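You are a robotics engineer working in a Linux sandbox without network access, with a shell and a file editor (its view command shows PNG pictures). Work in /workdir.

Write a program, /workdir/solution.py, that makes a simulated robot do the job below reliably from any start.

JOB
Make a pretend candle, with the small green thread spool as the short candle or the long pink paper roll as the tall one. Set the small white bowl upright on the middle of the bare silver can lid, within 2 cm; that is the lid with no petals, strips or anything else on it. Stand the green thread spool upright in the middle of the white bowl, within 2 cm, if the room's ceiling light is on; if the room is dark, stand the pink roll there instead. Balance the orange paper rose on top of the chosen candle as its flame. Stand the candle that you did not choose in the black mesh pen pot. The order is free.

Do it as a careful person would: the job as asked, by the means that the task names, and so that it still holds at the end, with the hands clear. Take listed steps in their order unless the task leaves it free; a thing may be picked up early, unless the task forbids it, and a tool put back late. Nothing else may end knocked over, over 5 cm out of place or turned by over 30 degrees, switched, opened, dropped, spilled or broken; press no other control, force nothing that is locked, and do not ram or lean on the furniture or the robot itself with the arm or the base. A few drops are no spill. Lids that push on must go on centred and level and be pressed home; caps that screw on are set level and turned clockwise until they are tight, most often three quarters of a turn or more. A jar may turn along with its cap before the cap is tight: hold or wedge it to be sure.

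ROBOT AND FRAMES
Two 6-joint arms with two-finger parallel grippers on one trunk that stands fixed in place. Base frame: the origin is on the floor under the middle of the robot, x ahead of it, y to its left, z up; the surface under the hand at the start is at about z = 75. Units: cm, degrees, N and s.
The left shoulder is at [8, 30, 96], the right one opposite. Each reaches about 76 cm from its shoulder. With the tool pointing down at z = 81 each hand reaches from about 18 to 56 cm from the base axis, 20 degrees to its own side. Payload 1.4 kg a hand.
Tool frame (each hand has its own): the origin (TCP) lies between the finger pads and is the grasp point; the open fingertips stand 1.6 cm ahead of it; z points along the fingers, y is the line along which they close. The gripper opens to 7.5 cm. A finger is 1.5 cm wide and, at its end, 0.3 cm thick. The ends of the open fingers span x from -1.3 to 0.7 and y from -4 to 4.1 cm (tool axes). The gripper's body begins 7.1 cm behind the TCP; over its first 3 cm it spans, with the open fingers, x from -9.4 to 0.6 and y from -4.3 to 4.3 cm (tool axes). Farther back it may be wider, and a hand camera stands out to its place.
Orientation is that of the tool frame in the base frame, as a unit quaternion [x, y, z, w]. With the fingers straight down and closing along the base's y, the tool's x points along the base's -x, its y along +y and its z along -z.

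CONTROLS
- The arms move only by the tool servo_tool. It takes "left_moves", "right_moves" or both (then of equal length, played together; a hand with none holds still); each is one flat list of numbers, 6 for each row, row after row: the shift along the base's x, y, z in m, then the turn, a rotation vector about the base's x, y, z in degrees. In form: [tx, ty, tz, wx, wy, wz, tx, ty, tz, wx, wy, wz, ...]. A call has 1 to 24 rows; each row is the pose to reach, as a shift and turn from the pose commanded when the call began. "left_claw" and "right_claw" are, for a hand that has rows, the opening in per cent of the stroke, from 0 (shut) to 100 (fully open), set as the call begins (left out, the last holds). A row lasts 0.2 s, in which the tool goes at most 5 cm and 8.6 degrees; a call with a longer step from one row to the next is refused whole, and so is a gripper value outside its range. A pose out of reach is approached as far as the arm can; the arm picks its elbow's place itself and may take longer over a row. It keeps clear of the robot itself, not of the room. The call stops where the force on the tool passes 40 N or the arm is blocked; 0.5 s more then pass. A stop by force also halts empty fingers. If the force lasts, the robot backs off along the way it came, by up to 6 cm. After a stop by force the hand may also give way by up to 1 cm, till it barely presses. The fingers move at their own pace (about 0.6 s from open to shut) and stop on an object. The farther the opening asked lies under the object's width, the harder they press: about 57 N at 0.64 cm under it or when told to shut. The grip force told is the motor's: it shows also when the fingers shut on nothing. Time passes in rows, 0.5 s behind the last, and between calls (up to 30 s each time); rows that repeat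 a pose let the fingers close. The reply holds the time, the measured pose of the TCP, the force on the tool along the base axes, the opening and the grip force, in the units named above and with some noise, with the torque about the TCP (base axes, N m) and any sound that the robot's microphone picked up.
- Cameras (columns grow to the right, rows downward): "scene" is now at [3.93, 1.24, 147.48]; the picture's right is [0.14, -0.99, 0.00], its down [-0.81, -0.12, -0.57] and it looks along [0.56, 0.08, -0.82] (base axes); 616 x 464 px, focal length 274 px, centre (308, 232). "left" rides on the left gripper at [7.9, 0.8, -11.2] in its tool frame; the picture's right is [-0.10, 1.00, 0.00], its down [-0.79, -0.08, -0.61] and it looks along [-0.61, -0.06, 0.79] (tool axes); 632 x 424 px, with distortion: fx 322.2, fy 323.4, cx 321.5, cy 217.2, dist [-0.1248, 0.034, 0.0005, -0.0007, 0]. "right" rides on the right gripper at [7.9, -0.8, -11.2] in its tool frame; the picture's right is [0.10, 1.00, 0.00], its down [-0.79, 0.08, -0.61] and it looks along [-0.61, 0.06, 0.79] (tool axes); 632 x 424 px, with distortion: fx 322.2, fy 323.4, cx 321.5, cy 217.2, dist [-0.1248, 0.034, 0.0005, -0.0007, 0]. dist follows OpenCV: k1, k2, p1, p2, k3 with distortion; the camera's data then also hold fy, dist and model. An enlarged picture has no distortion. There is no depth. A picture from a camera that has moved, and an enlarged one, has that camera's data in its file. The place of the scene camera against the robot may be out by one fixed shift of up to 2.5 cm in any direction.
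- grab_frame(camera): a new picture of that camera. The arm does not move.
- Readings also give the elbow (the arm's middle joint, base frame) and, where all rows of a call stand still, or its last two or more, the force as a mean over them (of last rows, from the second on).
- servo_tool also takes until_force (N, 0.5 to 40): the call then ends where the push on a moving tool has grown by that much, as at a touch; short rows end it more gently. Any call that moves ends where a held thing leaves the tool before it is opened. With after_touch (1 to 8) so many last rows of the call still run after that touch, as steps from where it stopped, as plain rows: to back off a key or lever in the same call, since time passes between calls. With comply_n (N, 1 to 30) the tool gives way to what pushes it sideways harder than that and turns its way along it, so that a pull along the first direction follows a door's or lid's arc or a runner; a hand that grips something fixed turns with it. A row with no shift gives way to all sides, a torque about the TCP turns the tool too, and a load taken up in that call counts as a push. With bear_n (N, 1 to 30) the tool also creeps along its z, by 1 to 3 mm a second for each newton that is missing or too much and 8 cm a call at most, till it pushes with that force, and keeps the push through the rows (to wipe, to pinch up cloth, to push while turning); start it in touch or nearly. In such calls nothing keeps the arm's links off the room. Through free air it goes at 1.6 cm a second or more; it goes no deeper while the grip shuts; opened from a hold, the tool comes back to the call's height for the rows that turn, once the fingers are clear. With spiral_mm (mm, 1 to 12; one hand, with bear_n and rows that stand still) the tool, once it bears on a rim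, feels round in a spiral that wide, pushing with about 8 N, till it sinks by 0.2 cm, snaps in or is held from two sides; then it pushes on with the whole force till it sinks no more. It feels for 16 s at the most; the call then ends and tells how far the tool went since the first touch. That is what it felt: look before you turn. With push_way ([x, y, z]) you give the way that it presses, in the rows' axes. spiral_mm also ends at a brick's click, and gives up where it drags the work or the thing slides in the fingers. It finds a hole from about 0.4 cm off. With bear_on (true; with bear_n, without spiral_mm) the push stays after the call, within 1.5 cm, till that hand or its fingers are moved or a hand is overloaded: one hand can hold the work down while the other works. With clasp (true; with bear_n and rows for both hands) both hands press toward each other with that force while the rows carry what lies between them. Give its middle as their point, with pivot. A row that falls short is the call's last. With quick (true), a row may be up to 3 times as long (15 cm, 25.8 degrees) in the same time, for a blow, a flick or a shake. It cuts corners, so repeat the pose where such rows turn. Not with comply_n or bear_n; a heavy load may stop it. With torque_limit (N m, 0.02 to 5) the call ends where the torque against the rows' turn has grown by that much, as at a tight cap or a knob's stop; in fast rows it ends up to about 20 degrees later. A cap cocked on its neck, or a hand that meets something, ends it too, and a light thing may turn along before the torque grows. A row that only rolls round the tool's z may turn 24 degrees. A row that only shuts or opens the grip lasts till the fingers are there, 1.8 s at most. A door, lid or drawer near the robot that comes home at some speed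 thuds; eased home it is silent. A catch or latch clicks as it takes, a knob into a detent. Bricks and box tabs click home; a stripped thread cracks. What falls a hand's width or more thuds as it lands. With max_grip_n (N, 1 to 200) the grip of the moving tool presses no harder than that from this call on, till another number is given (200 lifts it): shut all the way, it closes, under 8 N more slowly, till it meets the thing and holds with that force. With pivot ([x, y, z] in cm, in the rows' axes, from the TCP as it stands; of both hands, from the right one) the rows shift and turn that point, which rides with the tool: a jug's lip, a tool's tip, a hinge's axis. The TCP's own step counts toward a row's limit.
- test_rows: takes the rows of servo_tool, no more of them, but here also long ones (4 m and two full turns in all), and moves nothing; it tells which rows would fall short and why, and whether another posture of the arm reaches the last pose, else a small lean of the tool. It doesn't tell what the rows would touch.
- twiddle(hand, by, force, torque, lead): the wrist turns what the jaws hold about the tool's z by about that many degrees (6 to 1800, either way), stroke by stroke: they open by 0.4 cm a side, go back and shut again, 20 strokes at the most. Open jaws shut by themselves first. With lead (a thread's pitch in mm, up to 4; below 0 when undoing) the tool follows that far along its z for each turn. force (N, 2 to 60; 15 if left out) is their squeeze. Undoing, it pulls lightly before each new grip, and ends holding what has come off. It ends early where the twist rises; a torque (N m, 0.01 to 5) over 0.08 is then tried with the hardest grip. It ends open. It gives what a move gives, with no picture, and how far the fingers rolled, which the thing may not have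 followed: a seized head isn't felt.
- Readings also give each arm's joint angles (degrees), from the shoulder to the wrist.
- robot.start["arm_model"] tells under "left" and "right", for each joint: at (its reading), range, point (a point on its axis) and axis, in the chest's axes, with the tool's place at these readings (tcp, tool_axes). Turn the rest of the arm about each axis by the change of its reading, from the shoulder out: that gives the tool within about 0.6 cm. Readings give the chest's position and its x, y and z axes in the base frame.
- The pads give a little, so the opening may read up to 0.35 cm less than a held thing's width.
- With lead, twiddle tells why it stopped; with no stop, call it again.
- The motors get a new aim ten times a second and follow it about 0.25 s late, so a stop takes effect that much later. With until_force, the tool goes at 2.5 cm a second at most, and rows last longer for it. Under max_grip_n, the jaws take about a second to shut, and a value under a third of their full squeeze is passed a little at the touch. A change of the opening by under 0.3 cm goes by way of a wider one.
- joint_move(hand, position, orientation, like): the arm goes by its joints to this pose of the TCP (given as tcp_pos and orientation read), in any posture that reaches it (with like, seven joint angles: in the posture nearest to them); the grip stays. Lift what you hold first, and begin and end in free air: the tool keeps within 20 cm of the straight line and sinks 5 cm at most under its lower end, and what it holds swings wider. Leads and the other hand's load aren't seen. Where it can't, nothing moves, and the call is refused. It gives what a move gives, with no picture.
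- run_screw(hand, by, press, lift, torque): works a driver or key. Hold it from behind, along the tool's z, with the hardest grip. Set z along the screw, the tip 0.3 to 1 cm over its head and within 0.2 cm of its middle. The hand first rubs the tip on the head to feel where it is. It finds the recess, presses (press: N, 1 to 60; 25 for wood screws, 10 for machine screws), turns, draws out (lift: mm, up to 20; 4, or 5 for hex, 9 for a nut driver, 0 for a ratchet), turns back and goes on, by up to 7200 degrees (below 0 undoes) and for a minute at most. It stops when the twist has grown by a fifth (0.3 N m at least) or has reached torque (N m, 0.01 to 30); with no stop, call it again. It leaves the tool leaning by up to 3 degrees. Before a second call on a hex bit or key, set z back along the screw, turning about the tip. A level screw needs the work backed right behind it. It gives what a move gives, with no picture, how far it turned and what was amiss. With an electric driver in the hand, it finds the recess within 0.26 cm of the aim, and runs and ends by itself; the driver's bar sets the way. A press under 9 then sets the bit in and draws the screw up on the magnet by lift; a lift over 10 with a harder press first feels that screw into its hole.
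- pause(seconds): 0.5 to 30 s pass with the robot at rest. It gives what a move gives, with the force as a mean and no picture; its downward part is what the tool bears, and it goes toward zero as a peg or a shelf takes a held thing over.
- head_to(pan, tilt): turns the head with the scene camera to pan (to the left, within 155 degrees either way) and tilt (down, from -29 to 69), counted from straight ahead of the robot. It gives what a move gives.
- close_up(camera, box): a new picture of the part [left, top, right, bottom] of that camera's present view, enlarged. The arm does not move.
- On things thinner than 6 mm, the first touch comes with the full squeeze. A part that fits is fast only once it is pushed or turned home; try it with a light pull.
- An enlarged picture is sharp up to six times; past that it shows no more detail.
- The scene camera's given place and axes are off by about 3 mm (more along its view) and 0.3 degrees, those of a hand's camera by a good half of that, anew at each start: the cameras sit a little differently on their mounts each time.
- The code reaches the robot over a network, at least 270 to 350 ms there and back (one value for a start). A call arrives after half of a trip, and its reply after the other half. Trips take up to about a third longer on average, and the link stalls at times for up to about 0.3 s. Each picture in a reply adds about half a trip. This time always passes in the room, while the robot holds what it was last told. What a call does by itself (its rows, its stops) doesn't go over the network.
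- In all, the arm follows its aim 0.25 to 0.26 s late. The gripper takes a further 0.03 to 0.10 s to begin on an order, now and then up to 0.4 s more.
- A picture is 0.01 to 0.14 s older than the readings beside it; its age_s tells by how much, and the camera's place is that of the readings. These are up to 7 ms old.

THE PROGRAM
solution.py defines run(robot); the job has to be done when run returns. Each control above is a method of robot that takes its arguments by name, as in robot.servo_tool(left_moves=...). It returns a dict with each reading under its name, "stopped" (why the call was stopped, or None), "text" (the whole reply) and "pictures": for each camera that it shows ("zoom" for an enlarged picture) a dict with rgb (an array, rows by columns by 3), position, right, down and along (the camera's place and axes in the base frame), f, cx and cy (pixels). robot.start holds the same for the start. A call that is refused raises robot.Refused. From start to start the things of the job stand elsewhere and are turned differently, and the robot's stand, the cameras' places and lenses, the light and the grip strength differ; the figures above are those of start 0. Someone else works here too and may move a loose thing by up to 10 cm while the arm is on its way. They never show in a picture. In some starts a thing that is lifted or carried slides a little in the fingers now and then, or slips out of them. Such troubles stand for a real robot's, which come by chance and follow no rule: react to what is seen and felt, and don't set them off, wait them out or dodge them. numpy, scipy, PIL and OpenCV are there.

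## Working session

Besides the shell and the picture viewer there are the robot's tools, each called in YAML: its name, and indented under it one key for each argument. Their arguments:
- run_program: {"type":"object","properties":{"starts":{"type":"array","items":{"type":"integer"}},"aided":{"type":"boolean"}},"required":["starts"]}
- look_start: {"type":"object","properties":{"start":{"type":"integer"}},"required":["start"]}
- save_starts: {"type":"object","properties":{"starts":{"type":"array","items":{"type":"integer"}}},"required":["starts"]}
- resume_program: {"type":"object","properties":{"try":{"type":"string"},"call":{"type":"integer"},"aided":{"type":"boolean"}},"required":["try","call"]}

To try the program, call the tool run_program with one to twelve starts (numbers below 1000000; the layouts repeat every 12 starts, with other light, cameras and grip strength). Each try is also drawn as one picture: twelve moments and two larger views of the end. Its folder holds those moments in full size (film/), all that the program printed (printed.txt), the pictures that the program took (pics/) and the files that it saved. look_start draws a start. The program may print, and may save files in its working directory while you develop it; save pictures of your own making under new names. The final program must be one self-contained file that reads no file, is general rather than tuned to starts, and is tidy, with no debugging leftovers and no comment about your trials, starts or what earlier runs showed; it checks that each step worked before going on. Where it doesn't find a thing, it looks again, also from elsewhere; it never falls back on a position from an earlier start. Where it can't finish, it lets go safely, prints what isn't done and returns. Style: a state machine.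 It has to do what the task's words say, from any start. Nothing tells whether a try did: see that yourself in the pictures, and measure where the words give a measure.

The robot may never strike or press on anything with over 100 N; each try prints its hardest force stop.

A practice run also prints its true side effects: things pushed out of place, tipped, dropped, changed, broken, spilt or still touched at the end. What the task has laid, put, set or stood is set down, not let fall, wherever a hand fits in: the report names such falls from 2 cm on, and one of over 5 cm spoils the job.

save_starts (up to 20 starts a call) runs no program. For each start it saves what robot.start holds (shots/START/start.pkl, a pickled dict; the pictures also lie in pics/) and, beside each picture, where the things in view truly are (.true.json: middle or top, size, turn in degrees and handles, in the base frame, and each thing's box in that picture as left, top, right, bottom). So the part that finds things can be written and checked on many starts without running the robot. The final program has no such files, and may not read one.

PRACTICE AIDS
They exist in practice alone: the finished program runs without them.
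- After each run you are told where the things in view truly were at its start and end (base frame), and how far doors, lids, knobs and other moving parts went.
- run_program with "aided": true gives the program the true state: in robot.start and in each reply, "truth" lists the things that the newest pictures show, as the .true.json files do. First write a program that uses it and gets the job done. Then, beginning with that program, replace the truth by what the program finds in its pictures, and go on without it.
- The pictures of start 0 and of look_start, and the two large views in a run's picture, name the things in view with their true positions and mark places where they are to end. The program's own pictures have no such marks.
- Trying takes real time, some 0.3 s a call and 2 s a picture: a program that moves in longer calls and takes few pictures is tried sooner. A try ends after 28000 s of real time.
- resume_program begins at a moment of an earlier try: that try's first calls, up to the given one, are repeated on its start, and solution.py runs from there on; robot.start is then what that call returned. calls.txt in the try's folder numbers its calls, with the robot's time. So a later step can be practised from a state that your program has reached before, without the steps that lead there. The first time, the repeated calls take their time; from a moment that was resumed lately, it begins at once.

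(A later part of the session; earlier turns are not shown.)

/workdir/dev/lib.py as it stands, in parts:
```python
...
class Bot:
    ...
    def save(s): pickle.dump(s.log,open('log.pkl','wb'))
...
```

run_program:
  starts: [200004,211117,222230,233343,244456,255569,266682,277795,288908,300021,311134,322247]

```text
start 200004: the program ran to its end; ended at 327 s after 178 calls; force stops 0; side effects: none; picture: runs/026_start200004/film.png
truly, at the start (base frame, cm): bowl middle [44.2, 21.2, 76.9], turned -67.0 degrees; bare can lid middle [49.7, 6.2, 75.1], turned 176.0 degrees; thread spool middle [37.5, 8.9, 77.1], turned 36.0 degrees; bead bowl top [44.2, 21.2, 75.7], turned -67.0 degrees; paper rose middle [55.6, -3.0, 76.2], turned -34.0 degrees; paper roll middle [41.4, -7.6, 76.1], turned 39.0 degrees; pen pot middle [50.8, -26.4, 79.9], turned -47.0 degrees; water bowl middle [44.0, 56.0, 77.8], turned -90.0 degrees; paper sheet middle [72.0, -27.0, 75.1]; glue gun middle [77.1, 40.4, 83.8], turned 10.0 degrees; battery pack middle [75.0, 40.0, 76.1], turned 10.0 degrees; sponge middle [62.5, 60.0, 76.6]; paper sheet middle [73.3, -9.9, 75.0]; paper scrap middle [77.4, 15.0, 79.0]; wiping cloth middle [79.9, 20.3, 75.1]; paper scrap middle [79.2, 12.5, 79.0]
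truly, at the end (base frame, cm): bowl middle [50.1, 5.8, 77.0], turned -65.0 degrees; bare can lid middle [49.7, 6.2, 75.1], turned 176.0 degrees; thread spool middle [50.3, 5.8, 78.0], turned 47.0 degrees; bead bowl top [50.1, 5.8, 75.9], turned -65.0 degrees; paper rose middle [50.4, 5.8, 81.3], turned -34.0 degrees; paper roll middle [50.9, -26.7, 85.6], turned 155.0 degrees; pen pot middle [50.8, -26.4, 79.9], turned -47.0 degrees; water bowl middle [44.0, 56.0, 77.8], turned -90.0 degrees; hot glue stick middle [68.1, 38.8, 88.4], slid to 0.0 (shut 0.0, open 4.4)
truly, parts that move: hot glue stick slides from 0 (shut) to 44 (open) mm: 0 at the start, 0 to 0 on the way, 0 at the end
The room is lit, so the spool is the candle.
Moving the bowl to the lid with the left hand.
Moving the spool to the bowl with the left hand.
Moving the rose to the spool with the left hand.
Moving the roll to the pot with the left hand.
The candle is made and the spare one stands in the pen pot.

start 211117: the program ran to its end; ended at 322 s after 186 calls; force stops 0; side effects: none; picture: runs/026_start211117/film.png
truly, at the start (base frame, cm): bowl middle [48.0, 34.3, 76.9], turned 71.0 degrees; bare can lid middle [50.0, 6.0, 75.1], turned 91.0 degrees; thread spool middle [45.7, 24.2, 77.1], turned -104.0 degrees; bead bowl top [48.0, 34.3, 75.7], turned 71.0 degrees; paper rose middle [50.7, -13.0, 76.2], turned 54.0 degrees; paper roll middle [34.5, -5.4, 76.1], turned 102.0 degrees; pen pot middle [45.5, -30.2, 79.9], turned -42.0 degrees; water bowl middle [39.0, 56.0, 77.8], turned -90.0 degrees; paper sheet middle [67.0, -27.0, 75.1]; glue gun middle [72.1, 40.4, 83.8], turned 10.0 degrees; battery pack middle [70.0, 40.0, 76.1], turned 10.0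 degrees; sponge middle [57.5, 60.0, 76.6]; paper sheet middle [68.3, -9.9, 75.0]; paper scrap middle [72.4, 15.0, 79.0]; wiping cloth middle [74.9, 20.3, 75.1]; can lid with two petals middle [76.0, -16.9, 79.1], turned -90.0 degrees
truly, at the end (base frame, cm): bowl middle [50.0, 6.0, 77.0], turned -2.0 degrees; bare can lid middle [50.0, 6.0, 75.1], turned 91.0 degrees; thread spool middle [50.1, 6.0, 78.0], turned -104.0 degrees; bead bowl top [50.0, 6.0, 75.9], turned -2.0 degrees; paper rose middle [50.1, 6.0, 81.3], turned 44.0 degrees; paper roll middle [45.3, -29.7, 85.6], turned 39.0 degrees; pen pot middle [45.5, -30.2, 79.9], turned -42.0 degrees; water bowl middle [39.0, 56.0, 77.8], turned -90.0 degrees; sponge middle [57.5, 60.0, 76.6]
truly, parts that move: hot glue stick slides from 0 (shut) to 44 (open) mm: 0 at the start, 0 to 0 on the way, 0 at the end; glue gun switch slides from 0 (shut) to 12 (open) mm: 0 at the start, 0 to 0 on the way, 0 at the end
The room is lit, so the spool is the candle.
Moving the bowl to the lid with the left hand.
Moving the spool to the bowl with the left hand.
Moving the rose to the spool with the right hand.
Moving the roll to the pot with the right hand.
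The candle is made and the spare one stands in the pen pot.

start 222230: the program ran to its end; ended at 391 s after 232 calls; force stops 0; side effects: none; picture: runs/026_start222230/film.png
truly, at the start (base frame, cm): bowl middle [54.5, 8.5, 76.9], turned 9.0 degrees; bare can lid middle [49.1, -4.3, 75.1], turned 26.0 degrees; thread spool middle [44.6, 15.0, 77.1], turned -62.0 degrees; bead bowl top [54.5, 8.5, 75.7], turned 9.0 degrees; paper rose middle [48.5, -19.8, 76.2], turned -83.0 degrees; paper roll middle [32.2, -6.0, 76.1], turned 80.0 degrees; pen pot middle [45.2, -37.1, 79.9], turned 23.0 degrees; water bowl middle [44.0, 51.0, 77.8], turned -90.0 degrees; hot glue stick middle [68.1, 33.8, 88.4], slid to 0.0 (shut 0.0, open 4.4); paper sheet middle [72.0, -32.0, 75.1]; glue gun middle [77.1, 35.4, 83.8], turned 10.0 degrees; sponge middle [62.5, 55.0, 76.6]; battery pack middle [75.0, 35.0, 76.1], turned 10.0 degrees; paper sheet middle [73.3, -14.9, 75.0]; can lid with two petals middle [81.0, -21.9, 79.1], turned -90.0 degrees; paper scrap middle [77.4, 10.0, 79.0]
truly, at the end (base frame, cm): bowl middle [48.8, -4.0, 77.0], turned -8.0 degrees; bare can lid middle [49.1, -4.3, 75.1], turned 26.0 degrees; thread spool middle [49.0, -4.1, 78.0], turned -62.0 degrees; bead bowl top [48.8, -4.0, 75.9], turned -8.0 degrees; paper rose middle [48.8, -4.1, 81.3], turned -14.0 degrees; paper roll middle [45.0, -36.5, 85.6], turned 13.0 degrees; pen pot middle [45.2, -37.1, 79.9], turned 23.0 degrees; water bowl middle [44.0, 51.0, 77.8], turned -90.0 degrees
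truly, parts that move: hot glue stick slides from 0 (shut) to 44 (open) mm: 0 at the start, 0 to 0 on the way, 0 at the end; glue gun switch slides from 0 (shut) to 12 (open) mm: 0 at the start, 0 to 0 on the way, 0 at the end
The room is lit, so the spool is the candle.
Moving the bowl to the lid with the left hand.
Moving the spool to the bowl with the left hand.
Moving the rose to the spool with the right hand.
Trouble while in APPROACH: the rose is not where it was
Taking a closer look at the rose.
Moving the rose to the spool with the right hand.
Moving the roll to the pot with the right hand.
The candle is made and the spare one stands in the pen pot.

start 233343: the program ran to its end; ended at 391 s after 207 calls; force stops 0; side effects: none; picture: runs/026_start233343/film.png
truly, at the start (base frame, cm): bowl middle [43.0, 25.5, 76.9], turned -94.0 degrees; bare can lid middle [43.6, 12.1, 75.1], turned -13.0 degrees; thread spool middle [33.9, 25.5, 77.1], turned 137.0 degrees; bead bowl top [43.0, 25.5, 75.7], turned -94.0 degrees; paper rose middle [47.1, -10.2, 76.2], turned 17.0 degrees; paper roll middle [35.0, -6.0, 76.1], turned -90.0 degrees; pen pot middle [50.7, -22.6, 79.9], turned 107.0 degrees; water bowl middle [39.0, 56.0, 77.8], turned -90.0 degrees; paper sheet middle [67.0, -27.0, 75.1]; glue gun middle [72.1, 40.4, 83.8], turned 10.0 degrees; battery pack middle [70.0, 40.0, 76.1], turned 10.0 degrees; sponge middle [57.5, 60.0, 76.6]; paper scrap middle [72.4, 15.0, 79.0]; paper sheet middle [68.3, -9.9, 75.0]; wiping cloth middle [74.9, 20.3, 75.1]; can lid with two petals middle [76.0, -16.9, 79.1], turned -90.0 degrees
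truly, at the end (base frame, cm): bowl middle [44.0, 12.2, 77.0], turned -96.0 degrees; bare can lid middle [43.6, 12.1, 75.1], turned -13.0 degrees; thread spool middle [44.3, 12.2, 78.0], turned 158.0 degrees; bead bowl top [44.0, 12.2, 75.9], turned -96.0 degrees; paper rose middle [44.2, 12.2, 81.3], turned 15.0 degrees; paper roll middle [50.7, -22.4, 85.6], turned 151.0 degrees; pen pot middle [50.7, -22.6, 79.9], turned 107.0 degrees; water bowl middle [39.0, 56.0, 77.8], turned -90.0 degrees; hot glue stick middle [63.1, 38.8, 88.4], slid to 0.0 (shut 0.0, open 4.4); sponge middle [57.5, 60.0, 76.6]
truly, parts that move: hot glue stick slides from 0 (shut) to 44 (open) mm: 0 at the start, 0 to 0 on the way, 0 at the end; glue gun switch slides from 0 (shut) to 12 (open) mm: 0 at the start, 0 to 0 on the way, 0 at the end; glue gun trigger slides from 0 (shut) to 10 (open) mm: -0 at the start, -0 to -0 on the way, -0 at the end; glue nozzle turns from 0 (shut) to 180 (open) degrees: 180 at the start, 180 to 180 on the way, 180 at the end
The room is lit, so the spool is the candle.
Moving the bowl to the lid with the left hand.
Moving the spool to the bowl with the left hand.
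Moving the rose to the spool with the left hand.
Trouble while in APPROACH: the rose is not where it was
Taking a closer look at the rose.
Moving the rose to the spool with the right hand.
Moving the roll to the pot with the left hand.
The candle is made and the spare one stands in the pen pot.

start 244456: the program ran to its end; ended at 309 s after 177 calls; force stops 0; side effects: none; picture: runs/026_start244456/film.png
truly, at the start (base frame, cm): bowl middle [44.4, 28.9, 76.9], turned 146.0 degrees; bare can lid middle [47.4, 14.2, 75.1], turned 102.0 degrees; thread spool middle [28.4, 11.4, 77.1], turned 156.0 degrees; bead bowl top [44.4, 28.9, 75.7], turned 146.0 degrees; paper rose middle [48.1, -3.8, 76.2], turned -116.0 degrees; paper roll middle [32.8, -5.7, 76.1], turned 33.0 degrees; pen pot middle [43.1, -23.0, 79.9], turned 17.0 degrees; water bowl middle [39.0, 56.0, 77.8], turned -90.0 degrees; glue gun switch middle [67.0, 39.5, 90.7], slid to 0.0 (shut 0.0, open 1.2); paper sheet middle [67.0, -27.0, 75.1]; glue gun middle [72.1, 40.4, 83.8], turned 10.0 degrees; battery pack middle [70.0, 40.0, 76.1], turned 10.0 degrees; sponge middle [57.5, 60.0, 76.6]; paper scrap middle [72.4, 15.0, 79.0]; paper sheet middle [68.3, -9.9, 75.0]; wiping cloth middle [74.9, 20.3, 75.1]
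truly, at the end (base frame, cm): bowl middle [47.9, 14.1, 77.0], turned 111.0 degrees; bare can lid middle [47.4, 14.2, 75.1], turned 102.0 degrees; thread spool middle [48.0, 14.1, 78.0], turned -174.0 degrees; bead bowl top [47.9, 14.1, 75.9], turned 111.0 degrees; paper rose middle [48.2, 14.1, 81.3], turned -117.0 degrees; paper roll middle [43.3, -23.0, 85.6], turned 24.0 degrees; pen pot middle [43.1, -23.0, 79.9], turned 17.0 degrees; water bowl middle [39.0, 56.0, 77.8], turned -90.0 degrees; sponge middle [57.5, 60.0, 76.6]
truly, parts that move: glue gun switch slides from 0 (shut) to 12 (open) mm: 0 at the start, 0 to 0 on the way, 0 at the end; hot glue stick slides from 0 (shut) to 44 (open) mm: 0 at the start, 0 to 0 on the way, 0 at the end
The room is lit, so the spool is the candle.
Moving the bowl to the lid with the left hand.
Moving the spool to the bowl with the left hand.
Moving the rose to the spool with the left hand.
Moving the roll to the pot with the right hand.
The candle is made and the spare one stands in the pen pot.

start 255569: the program ran to its end; ended at 359 s after 213 calls; force stops 0; side effects: none; picture: runs/026_start255569/film.png
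truly, at the start (base frame, cm): bowl middle [39.5, 27.9, 76.9], turned -24.0 degrees; bare can lid middle [48.3, 7.7, 75.1], turned 164.0 degrees; thread spool middle [27.4, 22.7, 77.1], turned 7.0 degrees; bead bowl top [39.5, 27.9, 75.7], turned -24.0 degrees; paper rose middle [50.8, -7.8, 76.2], turned 101.0 degrees; paper roll middle [35.8, -16.5, 76.1], turned 99.0 degrees; pen pot middle [45.4, -21.9, 79.9], turned 62.0 degrees; water bowl middle [39.0, 56.0, 77.8], turned -90.0 degrees; paper sheet middle [67.0, -27.0, 75.1]; glue gun middle [72.1, 40.4, 83.8], turned 10.0 degrees; battery pack middle [70.0, 40.0, 76.1], turned 10.0 degrees; sponge middle [57.5, 60.0, 76.6]; paper scrap middle [72.4, 15.0, 79.0]; paper sheet middle [68.3, -9.9, 75.0]; wiping cloth middle [74.9, 20.3, 75.1]; can lid with two petals middle [76.0, -16.9, 79.1], turned -90.0 degrees
truly, at the end (base frame, cm): bowl middle [48.7, 8.0, 77.0], turned -40.0 degrees; bare can lid middle [48.3, 7.7, 75.1], turned 164.0 degrees; thread spool middle [48.9, 7.9, 78.0], turned 26.0 degrees; bead bowl top [48.7, 8.0, 75.9], turned -40.0 degrees; paper rose middle [48.9, 7.9, 81.3], turned 112.0 degrees; paper roll middle [45.4, -21.9, 85.6], turned 43.0 degrees; pen pot middle [45.4, -21.9, 79.9], turned 62.0 degrees; water bowl middle [39.0, 56.0, 77.8], turned -90.0 degrees; hot glue stick middle [63.1, 38.8, 88.4], slid to 0.0 (shut 0.0, open 4.4); sponge middle [57.5, 60.0, 76.6]
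truly, parts that move: hot glue stick slides from 0 (shut) to 44 (open) mm: 0 at the start, 0 to 0 on the way, 0 at the end; glue gun switch slides from 0 (shut) to 12 (open) mm: 0 at the start, 0 to 0 on the way, 0 at the end
The room is lit, so the spool is the candle.
Moving the bowl to the lid with the left hand.
Trouble while in APPROACH: the bowl is not where it was
Taking a closer look at the bowl.
Moving the bowl to the lid with the left hand.
Moving the spool to the bowl with the left hand.
Moving the rose to the spool with the left hand.
Moving the roll to the pot with the right hand.
The candle is made and the spare one stands in the pen pot.

start 266682: the program ran to its end; ended at 338 s after 188 calls; force stops 0; side effects: none; picture: runs/026_start266682/film.png
truly, at the start (base frame, cm): bowl middle [44.0, 26.0, 76.9], turned 133.0 degrees; bare can lid middle [43.9, 11.0, 75.1], turned -98.0 degrees; thread spool middle [30.9, 21.5, 77.1], turned 153.0 degrees; bead bowl top [44.0, 26.0, 75.7], turned 133.0 degrees; paper rose middle [35.8, -20.9, 76.2], turned 117.0 degrees; paper roll middle [27.5, -4.3, 76.1], turned -45.0 degrees; pen pot middle [32.7, -29.9, 79.9], turned 2.0 degrees; water bowl middle [34.0, 51.0, 77.8], turned -90.0 degrees; glue gun middle [67.1, 35.4, 83.8], turned 10.0 degrees; paper sheet middle [62.0, -32.0, 75.1]; battery pack middle [65.0, 35.0, 76.1], turned 10.0 degrees; sponge middle [52.5, 55.0, 76.6]; paper sheet middle [63.3, -14.9, 75.0]; can lid with two petals middle [71.0, -21.9, 79.1], turned -90.0 degrees; ruler middle [73.5, -30.4, 79.1], turned -121.0 degrees; paper scrap middle [67.4, 10.0, 79.0]
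truly, at the end (base frame, cm): bowl middle [44.3, 11.2, 77.0], turned 118.0 degrees; bare can lid middle [43.9, 11.0, 75.1], turned -98.0 degrees; thread spool middle [44.3, 11.1, 78.0], turned 164.0 degrees; bead bowl top [44.3, 11.2, 75.9], turned 118.0 degrees; paper rose middle [44.2, 11.3, 81.3], turned -173.0 degrees; paper roll middle [33.0, -30.0, 85.6], turned -36.0 degrees; pen pot middle [32.7, -29.9, 79.9], turned 2.0 degrees; water bowl middle [34.0, 51.0, 77.8], turned -90.0 degrees; hot glue stick middle [58.1, 33.8, 88.4], slid to 0.0 (shut 0.0, open 4.4); sponge middle [52.5, 55.0, 76.6]; glue gun middle [67.1, 35.4, 83.8], turned 10.0 degrees
truly, parts that move: hot glue stick slides from 0 (shut) to 44 (open) mm: 0 at the start, 0 to 0 on the way, 0 at the end; glue gun switch slides from 0 (shut) to 12 (open) mm: 0 at the start, 0 to 0 on the way, 0 at the end
The room is lit, so the spool is the candle.
Moving the bowl to the lid with the left hand.
Moving the spool to the bowl with the left hand.
Moving the rose to the spool with the left hand.
Moving the roll to the pot with the left hand.
The candle is made and the spare one stands in the pen pot.

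start 277795: the program ran to its end; ended at 319 s after 185 calls; force stops 0; side effects: none; picture: runs/026_start277795/film.png
truly, at the start (base frame, cm): bowl middle [51.2, 8.4, 76.9], turned 164.0 degrees; bare can lid middle [35.0, -3.2, 75.1], turned 97.0 degrees; thread spool middle [38.9, 10.3, 77.1], turned -50.0 degrees; bead bowl top [51.2, 8.4, 75.7], turned 164.0 degrees; paper rose middle [45.6, -7.3, 76.2], turned -64.0 degrees; paper roll middle [34.6, -23.0, 76.1], turned -162.0 degrees; pen pot middle [44.3, -41.2, 79.9], turned -160.0 degrees; hot glue stick middle [63.1, 33.8, 88.4], slid to 0.0 (shut 0.0, open 4.4); water bowl middle [39.0, 51.0, 77.8], turned -90.0 degrees; paper sheet middle [67.0, -32.0, 75.1]; glue gun middle [72.1, 35.4, 83.8], turned 10.0 degrees; sponge middle [57.5, 55.0, 76.6]; battery pack middle [70.0, 35.0, 76.1], turned 10.0 degrees; paper sheet middle [68.3, -14.9, 75.0]; can lid with two petals middle [76.0, -21.9, 79.1], turned -90.0 degrees; paper scrap middle [72.4, 10.0, 79.0]
truly, at the end (base frame, cm): bowl middle [35.1, -3.2, 77.0], turned 136.0 degrees; bare can lid middle [35.0, -3.2, 75.1], turned 97.0 degrees; thread spool middle [35.1, -3.3, 78.0], turned -53.0 degrees; bead bowl top [35.1, -3.2, 75.9], turned 136.0 degrees; paper rose middle [35.1, -3.4, 81.3], turned -64.0 degrees; paper roll middle [44.8, -41.6, 85.6], turned -4.0 degrees; pen pot middle [44.3, -41.2, 79.9], turned -160.0 degrees; water bowl middle [39.0, 51.0, 77.8], turned -90.0 degrees; sponge middle [57.5, 55.0, 76.6]
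truly, parts that move: hot glue stick slides from 0 (shut) to 44 (open) mm: 0 at the start, 0 to 0 on the way, 0 at the end
The room is lit, so the spool is the candle.
Moving the bowl to the lid with the left hand.
Moving the spool to the bowl with the right hand.
Moving the rose to the spool with the left hand.
Moving the roll to the pot with the right hand.
The candle is made and the spare one stands in the pen pot.

start 288908: the program ran to its end; ended at 320 s after 189 calls; force stops 0; side effects: none; picture: runs/026_start288908/film.png
truly, at the start (base frame, cm): bowl middle [50.6, 22.5, 76.9], turned 2.0 degrees; bare can lid middle [36.3, 2.6, 75.1], turned -80.0 degrees; thread spool middle [41.6, 21.3, 77.1], turned -76.0 degrees; bead bowl top [50.6, 22.5, 75.7], turned 2.0 degrees; paper rose middle [50.9, -11.5, 76.2], turned 70.0 degrees; paper roll middle [32.3, -22.3, 76.1], turned 114.0 degrees; pen pot middle [46.0, -33.0, 79.9], turned 144.0 degrees; hot glue stick middle [63.1, 33.8, 88.4], slid to 0.0 (shut 0.0, open 4.4); water bowl middle [39.0, 51.0, 77.8], turned -90.0 degrees; glue gun middle [72.1, 35.4, 83.8], turned 10.0 degrees; paper sheet middle [67.0, -32.0, 75.1]; sponge middle [57.5, 55.0, 76.6]; battery pack middle [70.0, 35.0, 76.1], turned 10.0 degrees; paper sheet middle [68.3, -14.9, 75.0]; can lid with two petals middle [76.0, -21.9, 79.1], turned -90.0 degrees; paper scrap middle [72.4, 10.0, 79.0]
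truly, at the end (base frame, cm): bowl middle [36.6, 2.7, 77.0], turned -2.0 degrees; bare can lid middle [36.3, 2.6, 75.1], turned -80.0 degrees; thread spool middle [36.7, 2.9, 78.0], turned -95.0 degrees; bead bowl top [36.6, 2.7, 75.9], turned -2.0 degrees; paper rose middle [36.9, 3.0, 81.3], turned 83.0 degrees; paper roll middle [46.0, -32.6, 85.6], turned 108.0 degrees; pen pot middle [46.0, -33.0, 79.9], turned 144.0 degrees; water bowl middle [39.0, 51.0, 77.8], turned -90.0 degrees; hot glue stick middle [63.1, 33.8, 88.4], slid to 0.0 (shut 0.0, open 4.4); sponge middle [57.5, 55.0, 76.6]
truly, parts that move: hot glue stick slides from 0 (shut) to 44 (open) mm: 0 at the start, 0 to 0 on the way, 0 at the end; glue gun switch slides from 0 (shut) to 12 (open) mm: 0 at the start, 0 to 0 on the way, 0 at the end
The room is lit, so the spool is the candle.
Moving the bowl to the lid with the left hand.
Moving the spool to the bowl with the left hand.
Moving the rose to the spool with the right hand.
Moving the roll to the pot with the right hand.
The candle is made and the spare one stands in the pen pot.

start 300021: the program ran to its end; ended at 319 s after 192 calls; force stops 0; side effects: none; picture: runs/026_start300021/film.png
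truly, at the start (base frame, cm): bowl middle [46.5, 16.2, 76.9], turned -21.0 degrees; bare can lid middle [35.6, 1.4, 75.1], turned 127.0 degrees; thread spool middle [26.5, 16.8, 77.1], turned -121.0 degrees; bead bowl top [46.5, 16.2, 75.7], turned -21.0 degrees; paper rose middle [49.3, -5.5, 76.2], turned 56.0 degrees; paper roll middle [36.7, -25.6, 76.1], turned -47.0 degrees; pen pot middle [45.1, -43.1, 79.9], turned -116.0 degrees; water bowl middle [39.0, 51.0, 77.8], turned -90.0 degrees; paper sheet middle [67.0, -32.0, 75.1]; glue gun middle [72.1, 35.4, 83.8], turned 10.0 degrees; sponge middle [57.5, 55.0, 76.6]; battery pack middle [70.0, 35.0, 76.1], turned 10.0 degrees; paper sheet middle [68.3, -14.9, 75.0]; can lid with two petals middle [76.0, -21.9, 79.1], turned -90.0 degrees; paper scrap middle [72.4, 10.0, 79.0]; ruler middle [78.5, -30.4, 79.1], turned -121.0 degrees
truly, at the end (base frame, cm): bowl middle [36.1, 1.5, 77.0], turned -38.0 degrees; bare can lid middle [35.6, 1.4, 75.1], turned 127.0 degrees; bead bowl top [36.1, 1.5, 75.9], turned -38.0 degrees; paper rose middle [36.4, 1.4, 81.3], turned 73.0 degrees; paper roll middle [45.3, -43.4, 85.6], turned 6.0 degrees; pen pot middle [45.1, -43.1, 79.9], turned -115.0 degrees; water bowl middle [39.0, 51.0, 77.8], turned -90.0 degrees; sponge middle [57.5, 55.0, 76.6]
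truly, parts that move: hot glue stick slides from 0 (shut) to 44 (open) mm: 0 at the start, 0 to 0 on the way, 0 at the end; glue gun switch slides from 0 (shut) to 12 (open) mm: 0 at the start, 0 to 0 on the way, 0 at the end
The room is lit, so the spool is the candle.
Moving the bowl to the lid with the left hand.
Moving the spool to the bowl with the right hand.
Moving the rose to the spool with the right hand.
Moving the roll to the pot with the right hand.
The candle is made and the spare one stands in the pen pot.

start 311134: the program ran to its end; ended at 379 s after 209 calls; force stops 0; side effects: none; picture: runs/026_start311134/film.png
truly, at the start (base frame, cm): bowl middle [36.3, 23.5, 76.9], turned -96.0 degrees; bare can lid middle [45.6, 6.7, 75.1], turned -64.0 degrees; thread spool middle [28.7, 6.5, 77.1], turned 50.0 degrees; bead bowl top [36.3, 23.5, 75.7], turned -96.0 degrees; paper rose middle [48.3, -12.3, 76.2], turned 180.0 degrees; paper roll middle [32.9, -11.4, 76.1], turned -8.0 degrees; pen pot middle [39.9, -27.2, 79.9], turned -170.0 degrees; water bowl middle [39.0, 56.0, 77.8], turned -90.0 degrees; paper sheet middle [67.0, -27.0, 75.1]; glue gun middle [72.1, 40.4, 83.8], turned 10.0 degrees; battery pack middle [70.0, 40.0, 76.1], turned 10.0 degrees; sponge middle [57.5, 60.0, 76.6]; paper scrap middle [72.4, 15.0, 79.0]; paper sheet middle [68.3, -9.9, 75.0]; wiping cloth middle [74.9, 20.3, 75.1]; can lid with two petals middle [76.0, -16.9, 79.1], turned -90.0 degrees
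truly, at the end (base frame, cm): bowl middle [45.3, 6.8, 77.0], turned -114.0 degrees; bare can lid middle [45.6, 6.7, 75.1], turned -65.0 degrees; thread spool middle [45.6, 6.9, 78.0], turned 50.0 degrees; bead bowl top [45.3, 6.8, 75.9], turned -114.0 degrees; paper rose middle [45.4, 6.8, 81.3], turned -171.0 degrees; paper roll middle [40.2, -27.0, 85.6], turned 137.0 degrees; pen pot middle [39.9, -27.2, 79.9], turned -170.0 degrees; water bowl middle [39.0, 56.0, 77.8], turned -90.0 degrees; sponge middle [57.5, 60.0, 76.6]
truly, parts that move: hot glue stick slides from 0 (shut) to 44 (open) mm: 0 at the start, 0 to 0 on the way, 0 at the end; glue gun switch slides from 0 (shut) to 12 (open) mm: 0 at the start, 0 to 0 on the way, 0 at the end
The room is lit, so the spool is the candle.
Moving the bowl to the lid with the left hand.
Moving the spool to the bowl with the left hand.
Trouble while in APPROACH: the spool is not where it was
Taking a closer look at the spool.
Moving the spool to the bowl with the right hand.
Moving the rose to the spool with the right hand.
Moving the roll to the pot with the right hand.
The candle is made and the spare one stands in the pen pot.

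start 322247: the program ran to its end; ended at 371 s after 202 calls; force stops 0; side effects: none; picture: runs/026_start322247/film.png
truly, at the start (base frame, cm): bowl middle [42.9, 37.6, 76.9], turned 33.0 degrees; bare can lid middle [37.4, 9.7, 75.1], turned -72.0 degrees; thread spool middle [43.5, 21.6, 77.1], turned -53.0 degrees; bead bowl top [42.9, 37.6, 75.7], turned 33.0 degrees; paper rose middle [43.8, -3.6, 76.2], turned 165.0 degrees; paper roll middle [27.0, -7.0, 76.1], turned -87.0 degrees; pen pot middle [38.0, -18.4, 79.9], turned 75.0 degrees; glue gun switch middle [62.0, 44.5, 90.7], slid to 0.0 (shut 0.0, open 1.2); paper sheet middle [62.0, -22.0, 75.1]; glue gun middle [67.1, 45.4, 83.8], turned 10.0 degrees; paper scrap middle [67.4, 20.0, 79.0]; wiping cloth middle [69.9, 25.3, 75.1]; paper scrap middle [69.2, 17.5, 79.0]; water bowl middle [34.0, 61.0, 77.8], turned -90.0 degrees; tassel stand middle [72.2, 16.7, 83.8], turned -90.0 degrees; ruler middle [73.5, -20.4, 79.1], turned -121.0 degrees
truly, at the end (base frame, cm): bowl middle [37.6, 9.7, 77.0], turned -10.0 degrees; bare can lid middle [37.4, 9.7, 75.1], turned -72.0 degrees; thread spool middle [37.6, 9.7, 78.0], turned -73.0 degrees; bead bowl top [37.6, 9.7, 75.9], turned -10.0 degrees; paper rose middle [37.7, 9.5, 81.3], turned 165.0 degrees; paper roll middle [38.0, -18.0, 85.6], turned -90.0 degrees; pen pot middle [38.0, -18.4, 79.9], turned 75.0 degrees; water bowl middle [34.0, 61.0, 77.8], turned -90.0 degrees; hot glue stick middle [58.1, 43.8, 88.4], slid to 0.0 (shut 0.0, open 4.4); sponge middle [52.5, 65.0, 76.6]; glue gun middle [67.1, 45.4, 83.8], turned 10.0 degrees
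truly, parts that move: glue gun switch slides from 0 (shut) to 12 (open) mm: 0 at the start, 0 to 0 on the way, 0 at the end; hot glue stick slides from 0 (shut) to 44 (open) mm: 0 at the start, 0 to 0 on the way, 0 at the end; stapler arm turns from 0 (shut) to 9 (open) degrees: -0 at the start, -0 to -0 on the way, -0 at the end; glue gun trigger slides from 0 (shut) to 10 (open) mm: -0 at the start, -0 to -0 on the way, -0 at the end
The room is lit, so the spool is the candle.
Moving the bowl to the lid with the left hand.
Trouble while in APPROACH: the bowl is not where it was
Taking a closer look at the bowl.
Moving the bowl to the lid with the left hand.
Moving the spool to the bowl with the left hand.
Moving the rose to the spool with the right hand.
Moving the roll to the pot with the right hand.
The candle is made and the spare one stands in the pen pot.
```

View /workdir/runs/026_start300021/film.png

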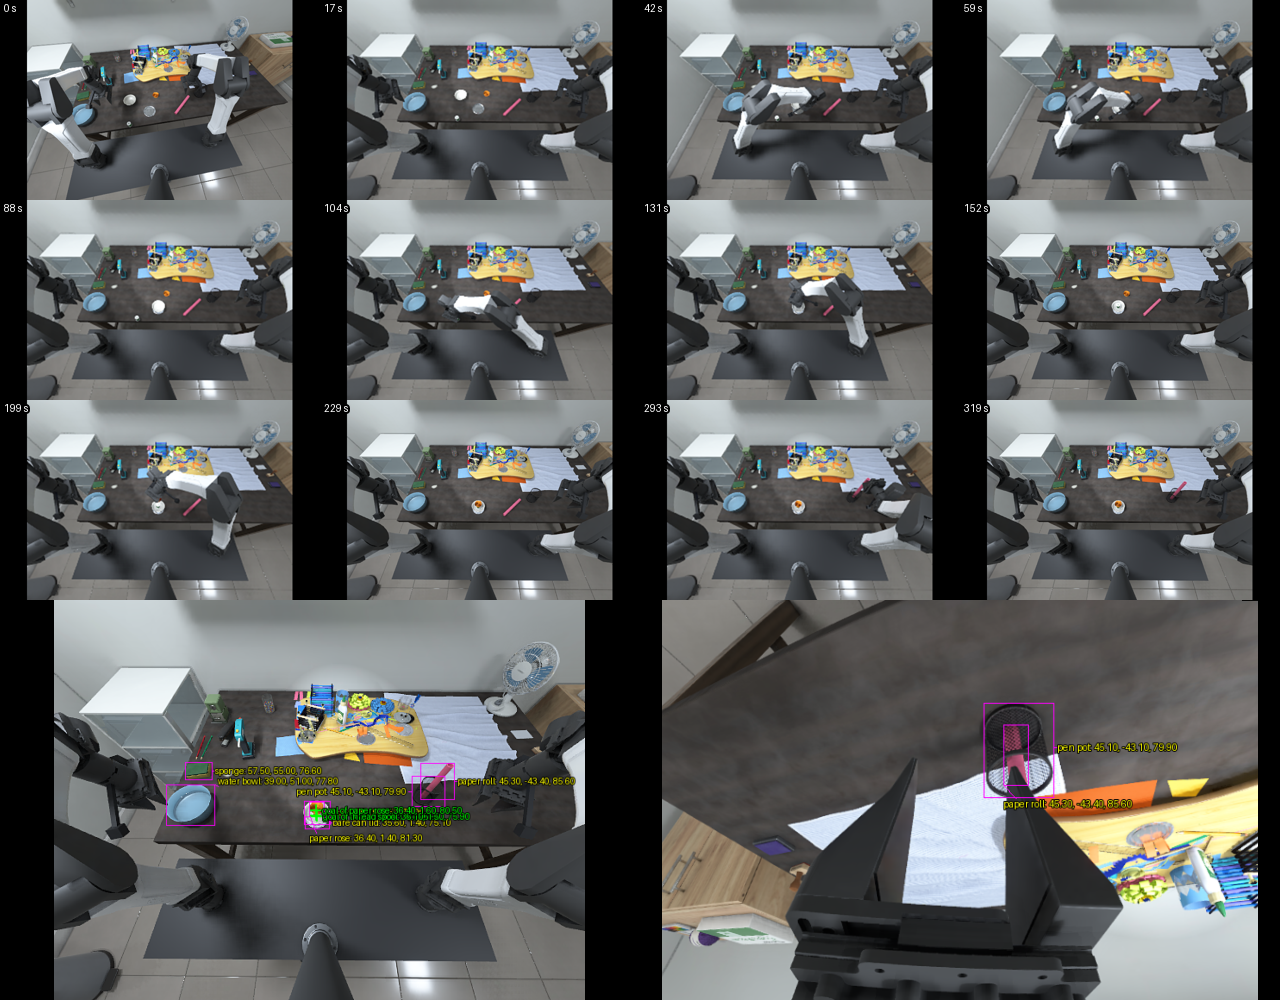

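```bash
cd /workdir && ls runs/026_start300021/film runs/026_start300021/pics | tr '\n' ' '; echo; ls runs/026_start222230/pics | grep -E 'scene.png' | tr '\n' ' '; grep -n -iE 'sound|thud' runs/026_*/calls.txt | head
```

```text
runs/026_start300021/film: 00_0s.png 01_17s.png 02_42s.png 03_59s.png 04_88s.png 05_104s.png 06_131s.png 07_152s.png 08_199s.png 09_229s.png 10_293s.png 11_319s.png  runs/026_start300021/pics: 000_left.json 000_left.png 000_right.json 000_right.png 000_scene.json 000_scene.png 005_scene.json 005_scene.png 006_zoom.json 006_zoom.png 007_zoom.json 007_zoom.png 012_zoom.json 012_zoom.png 013_left.json 013_left.png 016_left.json 016_left.png 024_left.json 024_left.png 028_left.json 028_left.png 033_left.json 033_left.png 051_left.json 051_left.png 057_scene.json 057_scene.png 058_zoom.json 058_zoom.png 059_zoom.json 059_zoom.png 060_zoom.json 060_zoom.png 067_zoom.json 067_zoom.png 069_right.json 069_right.png 071_right.json 071_right.png 080_right.json 080_right.png 085_right.json 085_right.png 089_right.json 089_right.png 104_right.json 104_right.png 111_scene.json 111_scene.png 112_zoom.json 112_zoom.png 113_zoom.json 113_zoom.png 114_zoom.json 114_zoom.png 122_zoom.json 122_zoom.png 123_right.json 123_right.png 128_right.json 128_right.png 137_right.json 137_right.png 142_right.json 142_right.png 144_right.json 144_right.png 156_right.json 156_right.png 162_scene.json 162_scene.png 163_zoom.json 163_zoom.png 164_zoom.json 164_zoom.png 165_zoom.json 165_zoom.png 171_zoom.json 171_zoom.png 172_right.json 172_right.png 176_right.json 176_right.png 184_right.json 184_right.png 191_zoom.json 191_zoom.png 193_zoom.json 193_zoom.png 221_scene.json 221_scene.png 222_zoom.json 222_zoom.png 223_zoom.json 223_zoom.png 224_zoom.json 224_zoom.png 
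000_scene.png 005_scene.png 060_scene.png 114_scene.png 135_scene.png 195_scene.png 263_scene.png 
```

```bash
cd /workdir && md5sum solution.py && wc -l solution.py && ls runs | tail -14 && for s in 222230 233343 255569 322247 311134; do echo "== $s"; d=$(ls -d runs/026_start$s*); cat $d/printed.txt; ls $d; ls $d/pics | grep scene.png | tr '\n' ' '; echo; done
```

```text
dfeec78d16074f7faa1020608c78300b  solution.py
1698 solution.py
025_start90011
025_start98004
026_start200004
026_start211117
026_start222230
026_start233343
026_start244456
026_start255569
026_start266682
026_start277795
026_start288908
026_start300021
026_start311134
026_start322247
== 222230
The room is lit, so the spool is the candle.
Moving the bowl to the lid with the left hand.
Moving the spool to the bowl with the left hand.
Moving the rose to the spool with the right hand.
Trouble while in APPROACH: the rose is not where it was
Taking a closer look at the rose.
Moving the rose to the spool with the right hand.
Moving the roll to the pot with the right hand.
The candle is made and the spare one stands in the pen pot.
calls.txt
film
film.png
pics
printed.txt
solution.py
000_scene.png 005_scene.png 060_scene.png 114_scene.png 135_scene.png 195_scene.png 263_scene.png 
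== 233343
The room is lit, so the spool is the candle.
Moving the bowl to the lid with the left hand.
Moving the spool to the bowl with the left hand.
Moving the rose to the spool with the left hand.
Trouble while in APPROACH: the rose is not where it was
Taking a closer look at the rose.
Moving the rose to the spool with the right hand.
Moving the roll to the pot with the left hand.
The candle is made and the spare one stands in the pen pot.
calls.txt
film
film.png
pics
printed.txt
solution.py
000_scene.png 005_scene.png 049_scene.png 092_scene.png 112_scene.png 175_scene.png 238_scene.png 
== 255569
The room is lit, so the spool is the candle.
Moving the bowl to the lid with the left hand.
Trouble while in APPROACH: the bowl is not where it was
Taking a closer look at the bowl.
Moving the bowl to the lid with the left hand.
Moving the spool to the bowl with the left hand.
Moving the rose to the spool with the left hand.
Moving the roll to the pot with the right hand.
The candle is made and the spare one stands in the pen pot.
calls.txt
film
film.png
pics
printed.txt
solution.py
000_scene.png 005_scene.png 023_scene.png 085_scene.png 131_scene.png 181_scene.png 243_scene.png 
== 322247
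The room is lit, so the spool is the candle.
Moving the bowl to the lid with the left hand.
Trouble while in APPROACH: the bowl is not where it was
Taking a closer look at the bowl.
Moving the bowl to the lid with the left hand.
Moving the spool to the bowl with the left hand.
Moving the rose to the spool with the right hand.
Moving the roll to the pot with the right hand.
The candle is made and the spare one stands in the pen pot.
calls.txt
film
film.png
pics
printed.txt
solution.py
000_scene.png 005_scene.png 019_scene.png 076_scene.png 120_scene.png 171_scene.png 232_scene.png 
== 311134
The room is lit, so the spool is the candle.
Moving the bowl to the lid with the left hand.
Moving the spool to the bowl with the left hand.
Trouble while in APPROACH: the spool is not where it was
Taking a closer look at the spool.
Moving the spool to the bowl with the right hand.
Moving the rose to the spool with the right hand.
Moving the roll to the pot with the right hand.
The candle is made and the spare one stands in the pen pot.
calls.txt
film
film.png
pics
printed.txt
solution.py
000_scene.png 005_scene.png 049_scene.png 067_scene.png 130_scene.png 180_scene.png 239_scene.png 
```

```bash
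cd /workdir && grep -n -i "dark" solution.py | head -50; grep -n "open(\|np.load\|imread\|pickle\|truth\|imwrite" solution.py
```

```text
308:DARK = 45       # mean grey value of a picture of an unlit room, at most
316:        self.rgb *= max(1, DARK / (self.rgb.mean() + 1))
550:    """The pen pot and its score: two thin dark rings, one over the other, on a dark foot.
1262:        dark = picture['rgb'].mean() < DARK
1263:        self.holders = TALL_CANDLE if dark else SHORT_CANDLE
1264:        print(f"The room is {'dark' if dark else 'lit'}, so the {self.holders['rose']} is the candle.")
```

```bash
cd /workdir && python3 - <<'E'
from PIL import Image, ImageDraw
import glob
pairs={'222230':('114','135'),'233343':('092','112'),'255569':('005','023'),'322247':('005','019'),'311134':('049','067')}
W,H=616,464
out=Image.new('RGB',(W*2,H*5))
for i,(s,(a,b)) in enumerate(pairs.items()):
    for j,n in enumerate((a,b)):
        im=Image.open(f'runs/026_start{s}/pics/{n}_scene.png').convert('RGB')
        ImageDraw.Draw(im).text((5,5),f'{s} call {n}',fill=(255,255,0))
        out.paste(im,(j*W,i*H))
out.crop((0,0,W*2,H*3)).save('dev/moved_a.png')
out.crop((0,H*3,W*2,H*5)).save('dev/moved_b.png')
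E
```

```text
(no output)
```

View /workdir/dev/moved_a.png

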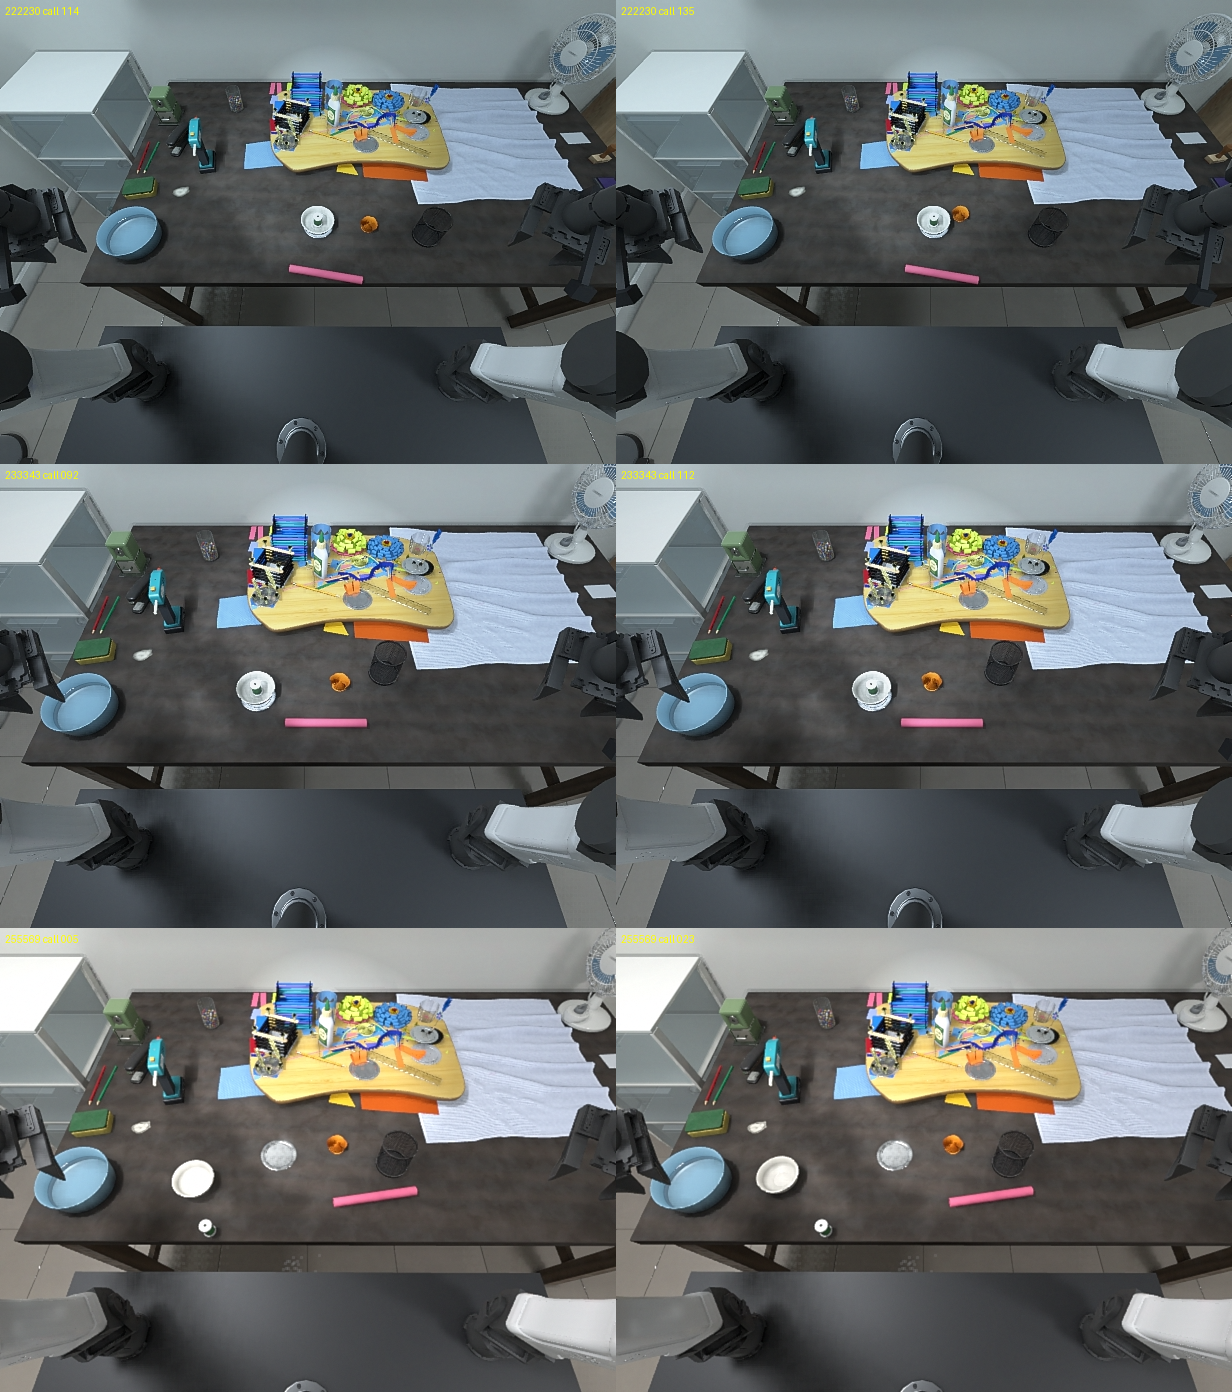

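View /workdir/dev/moved_b.png

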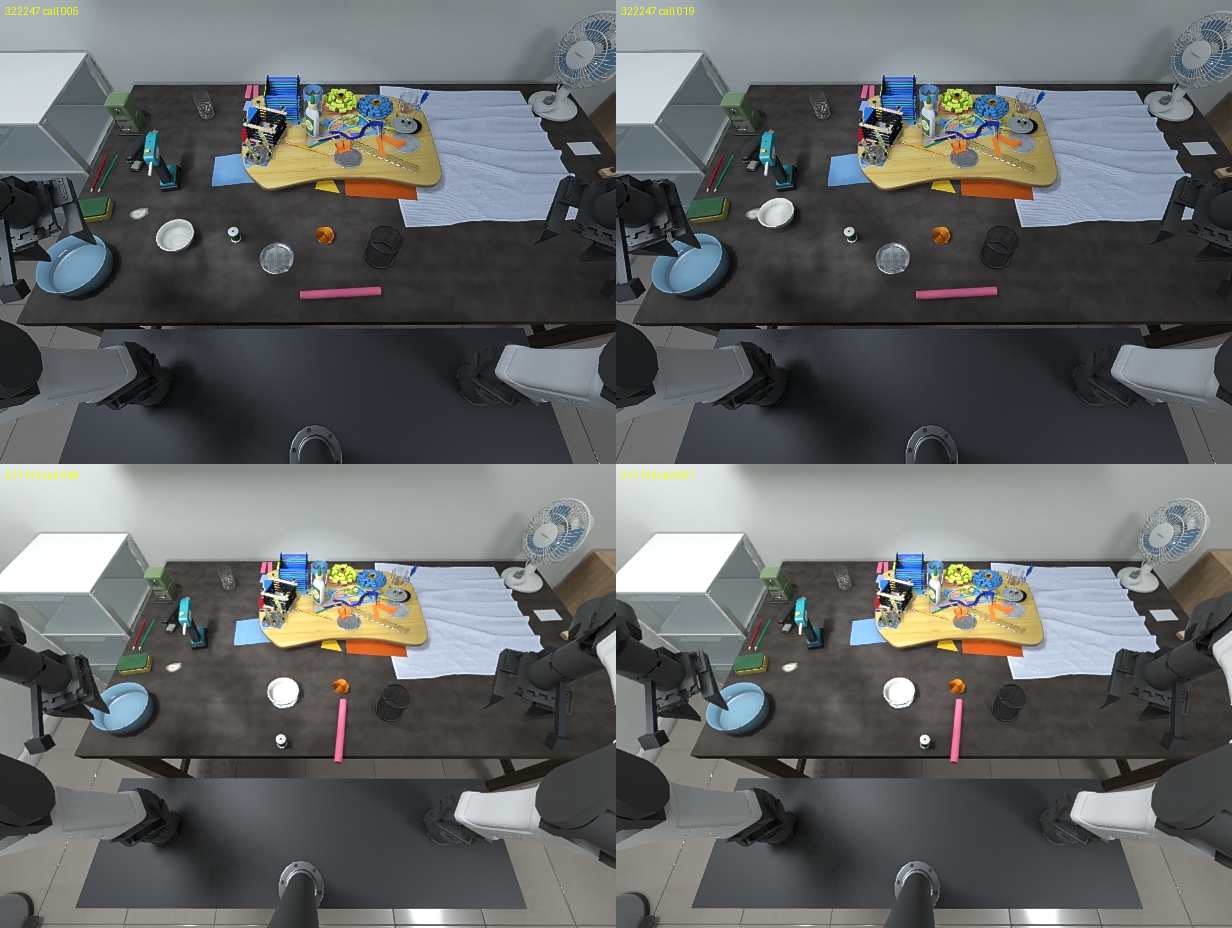

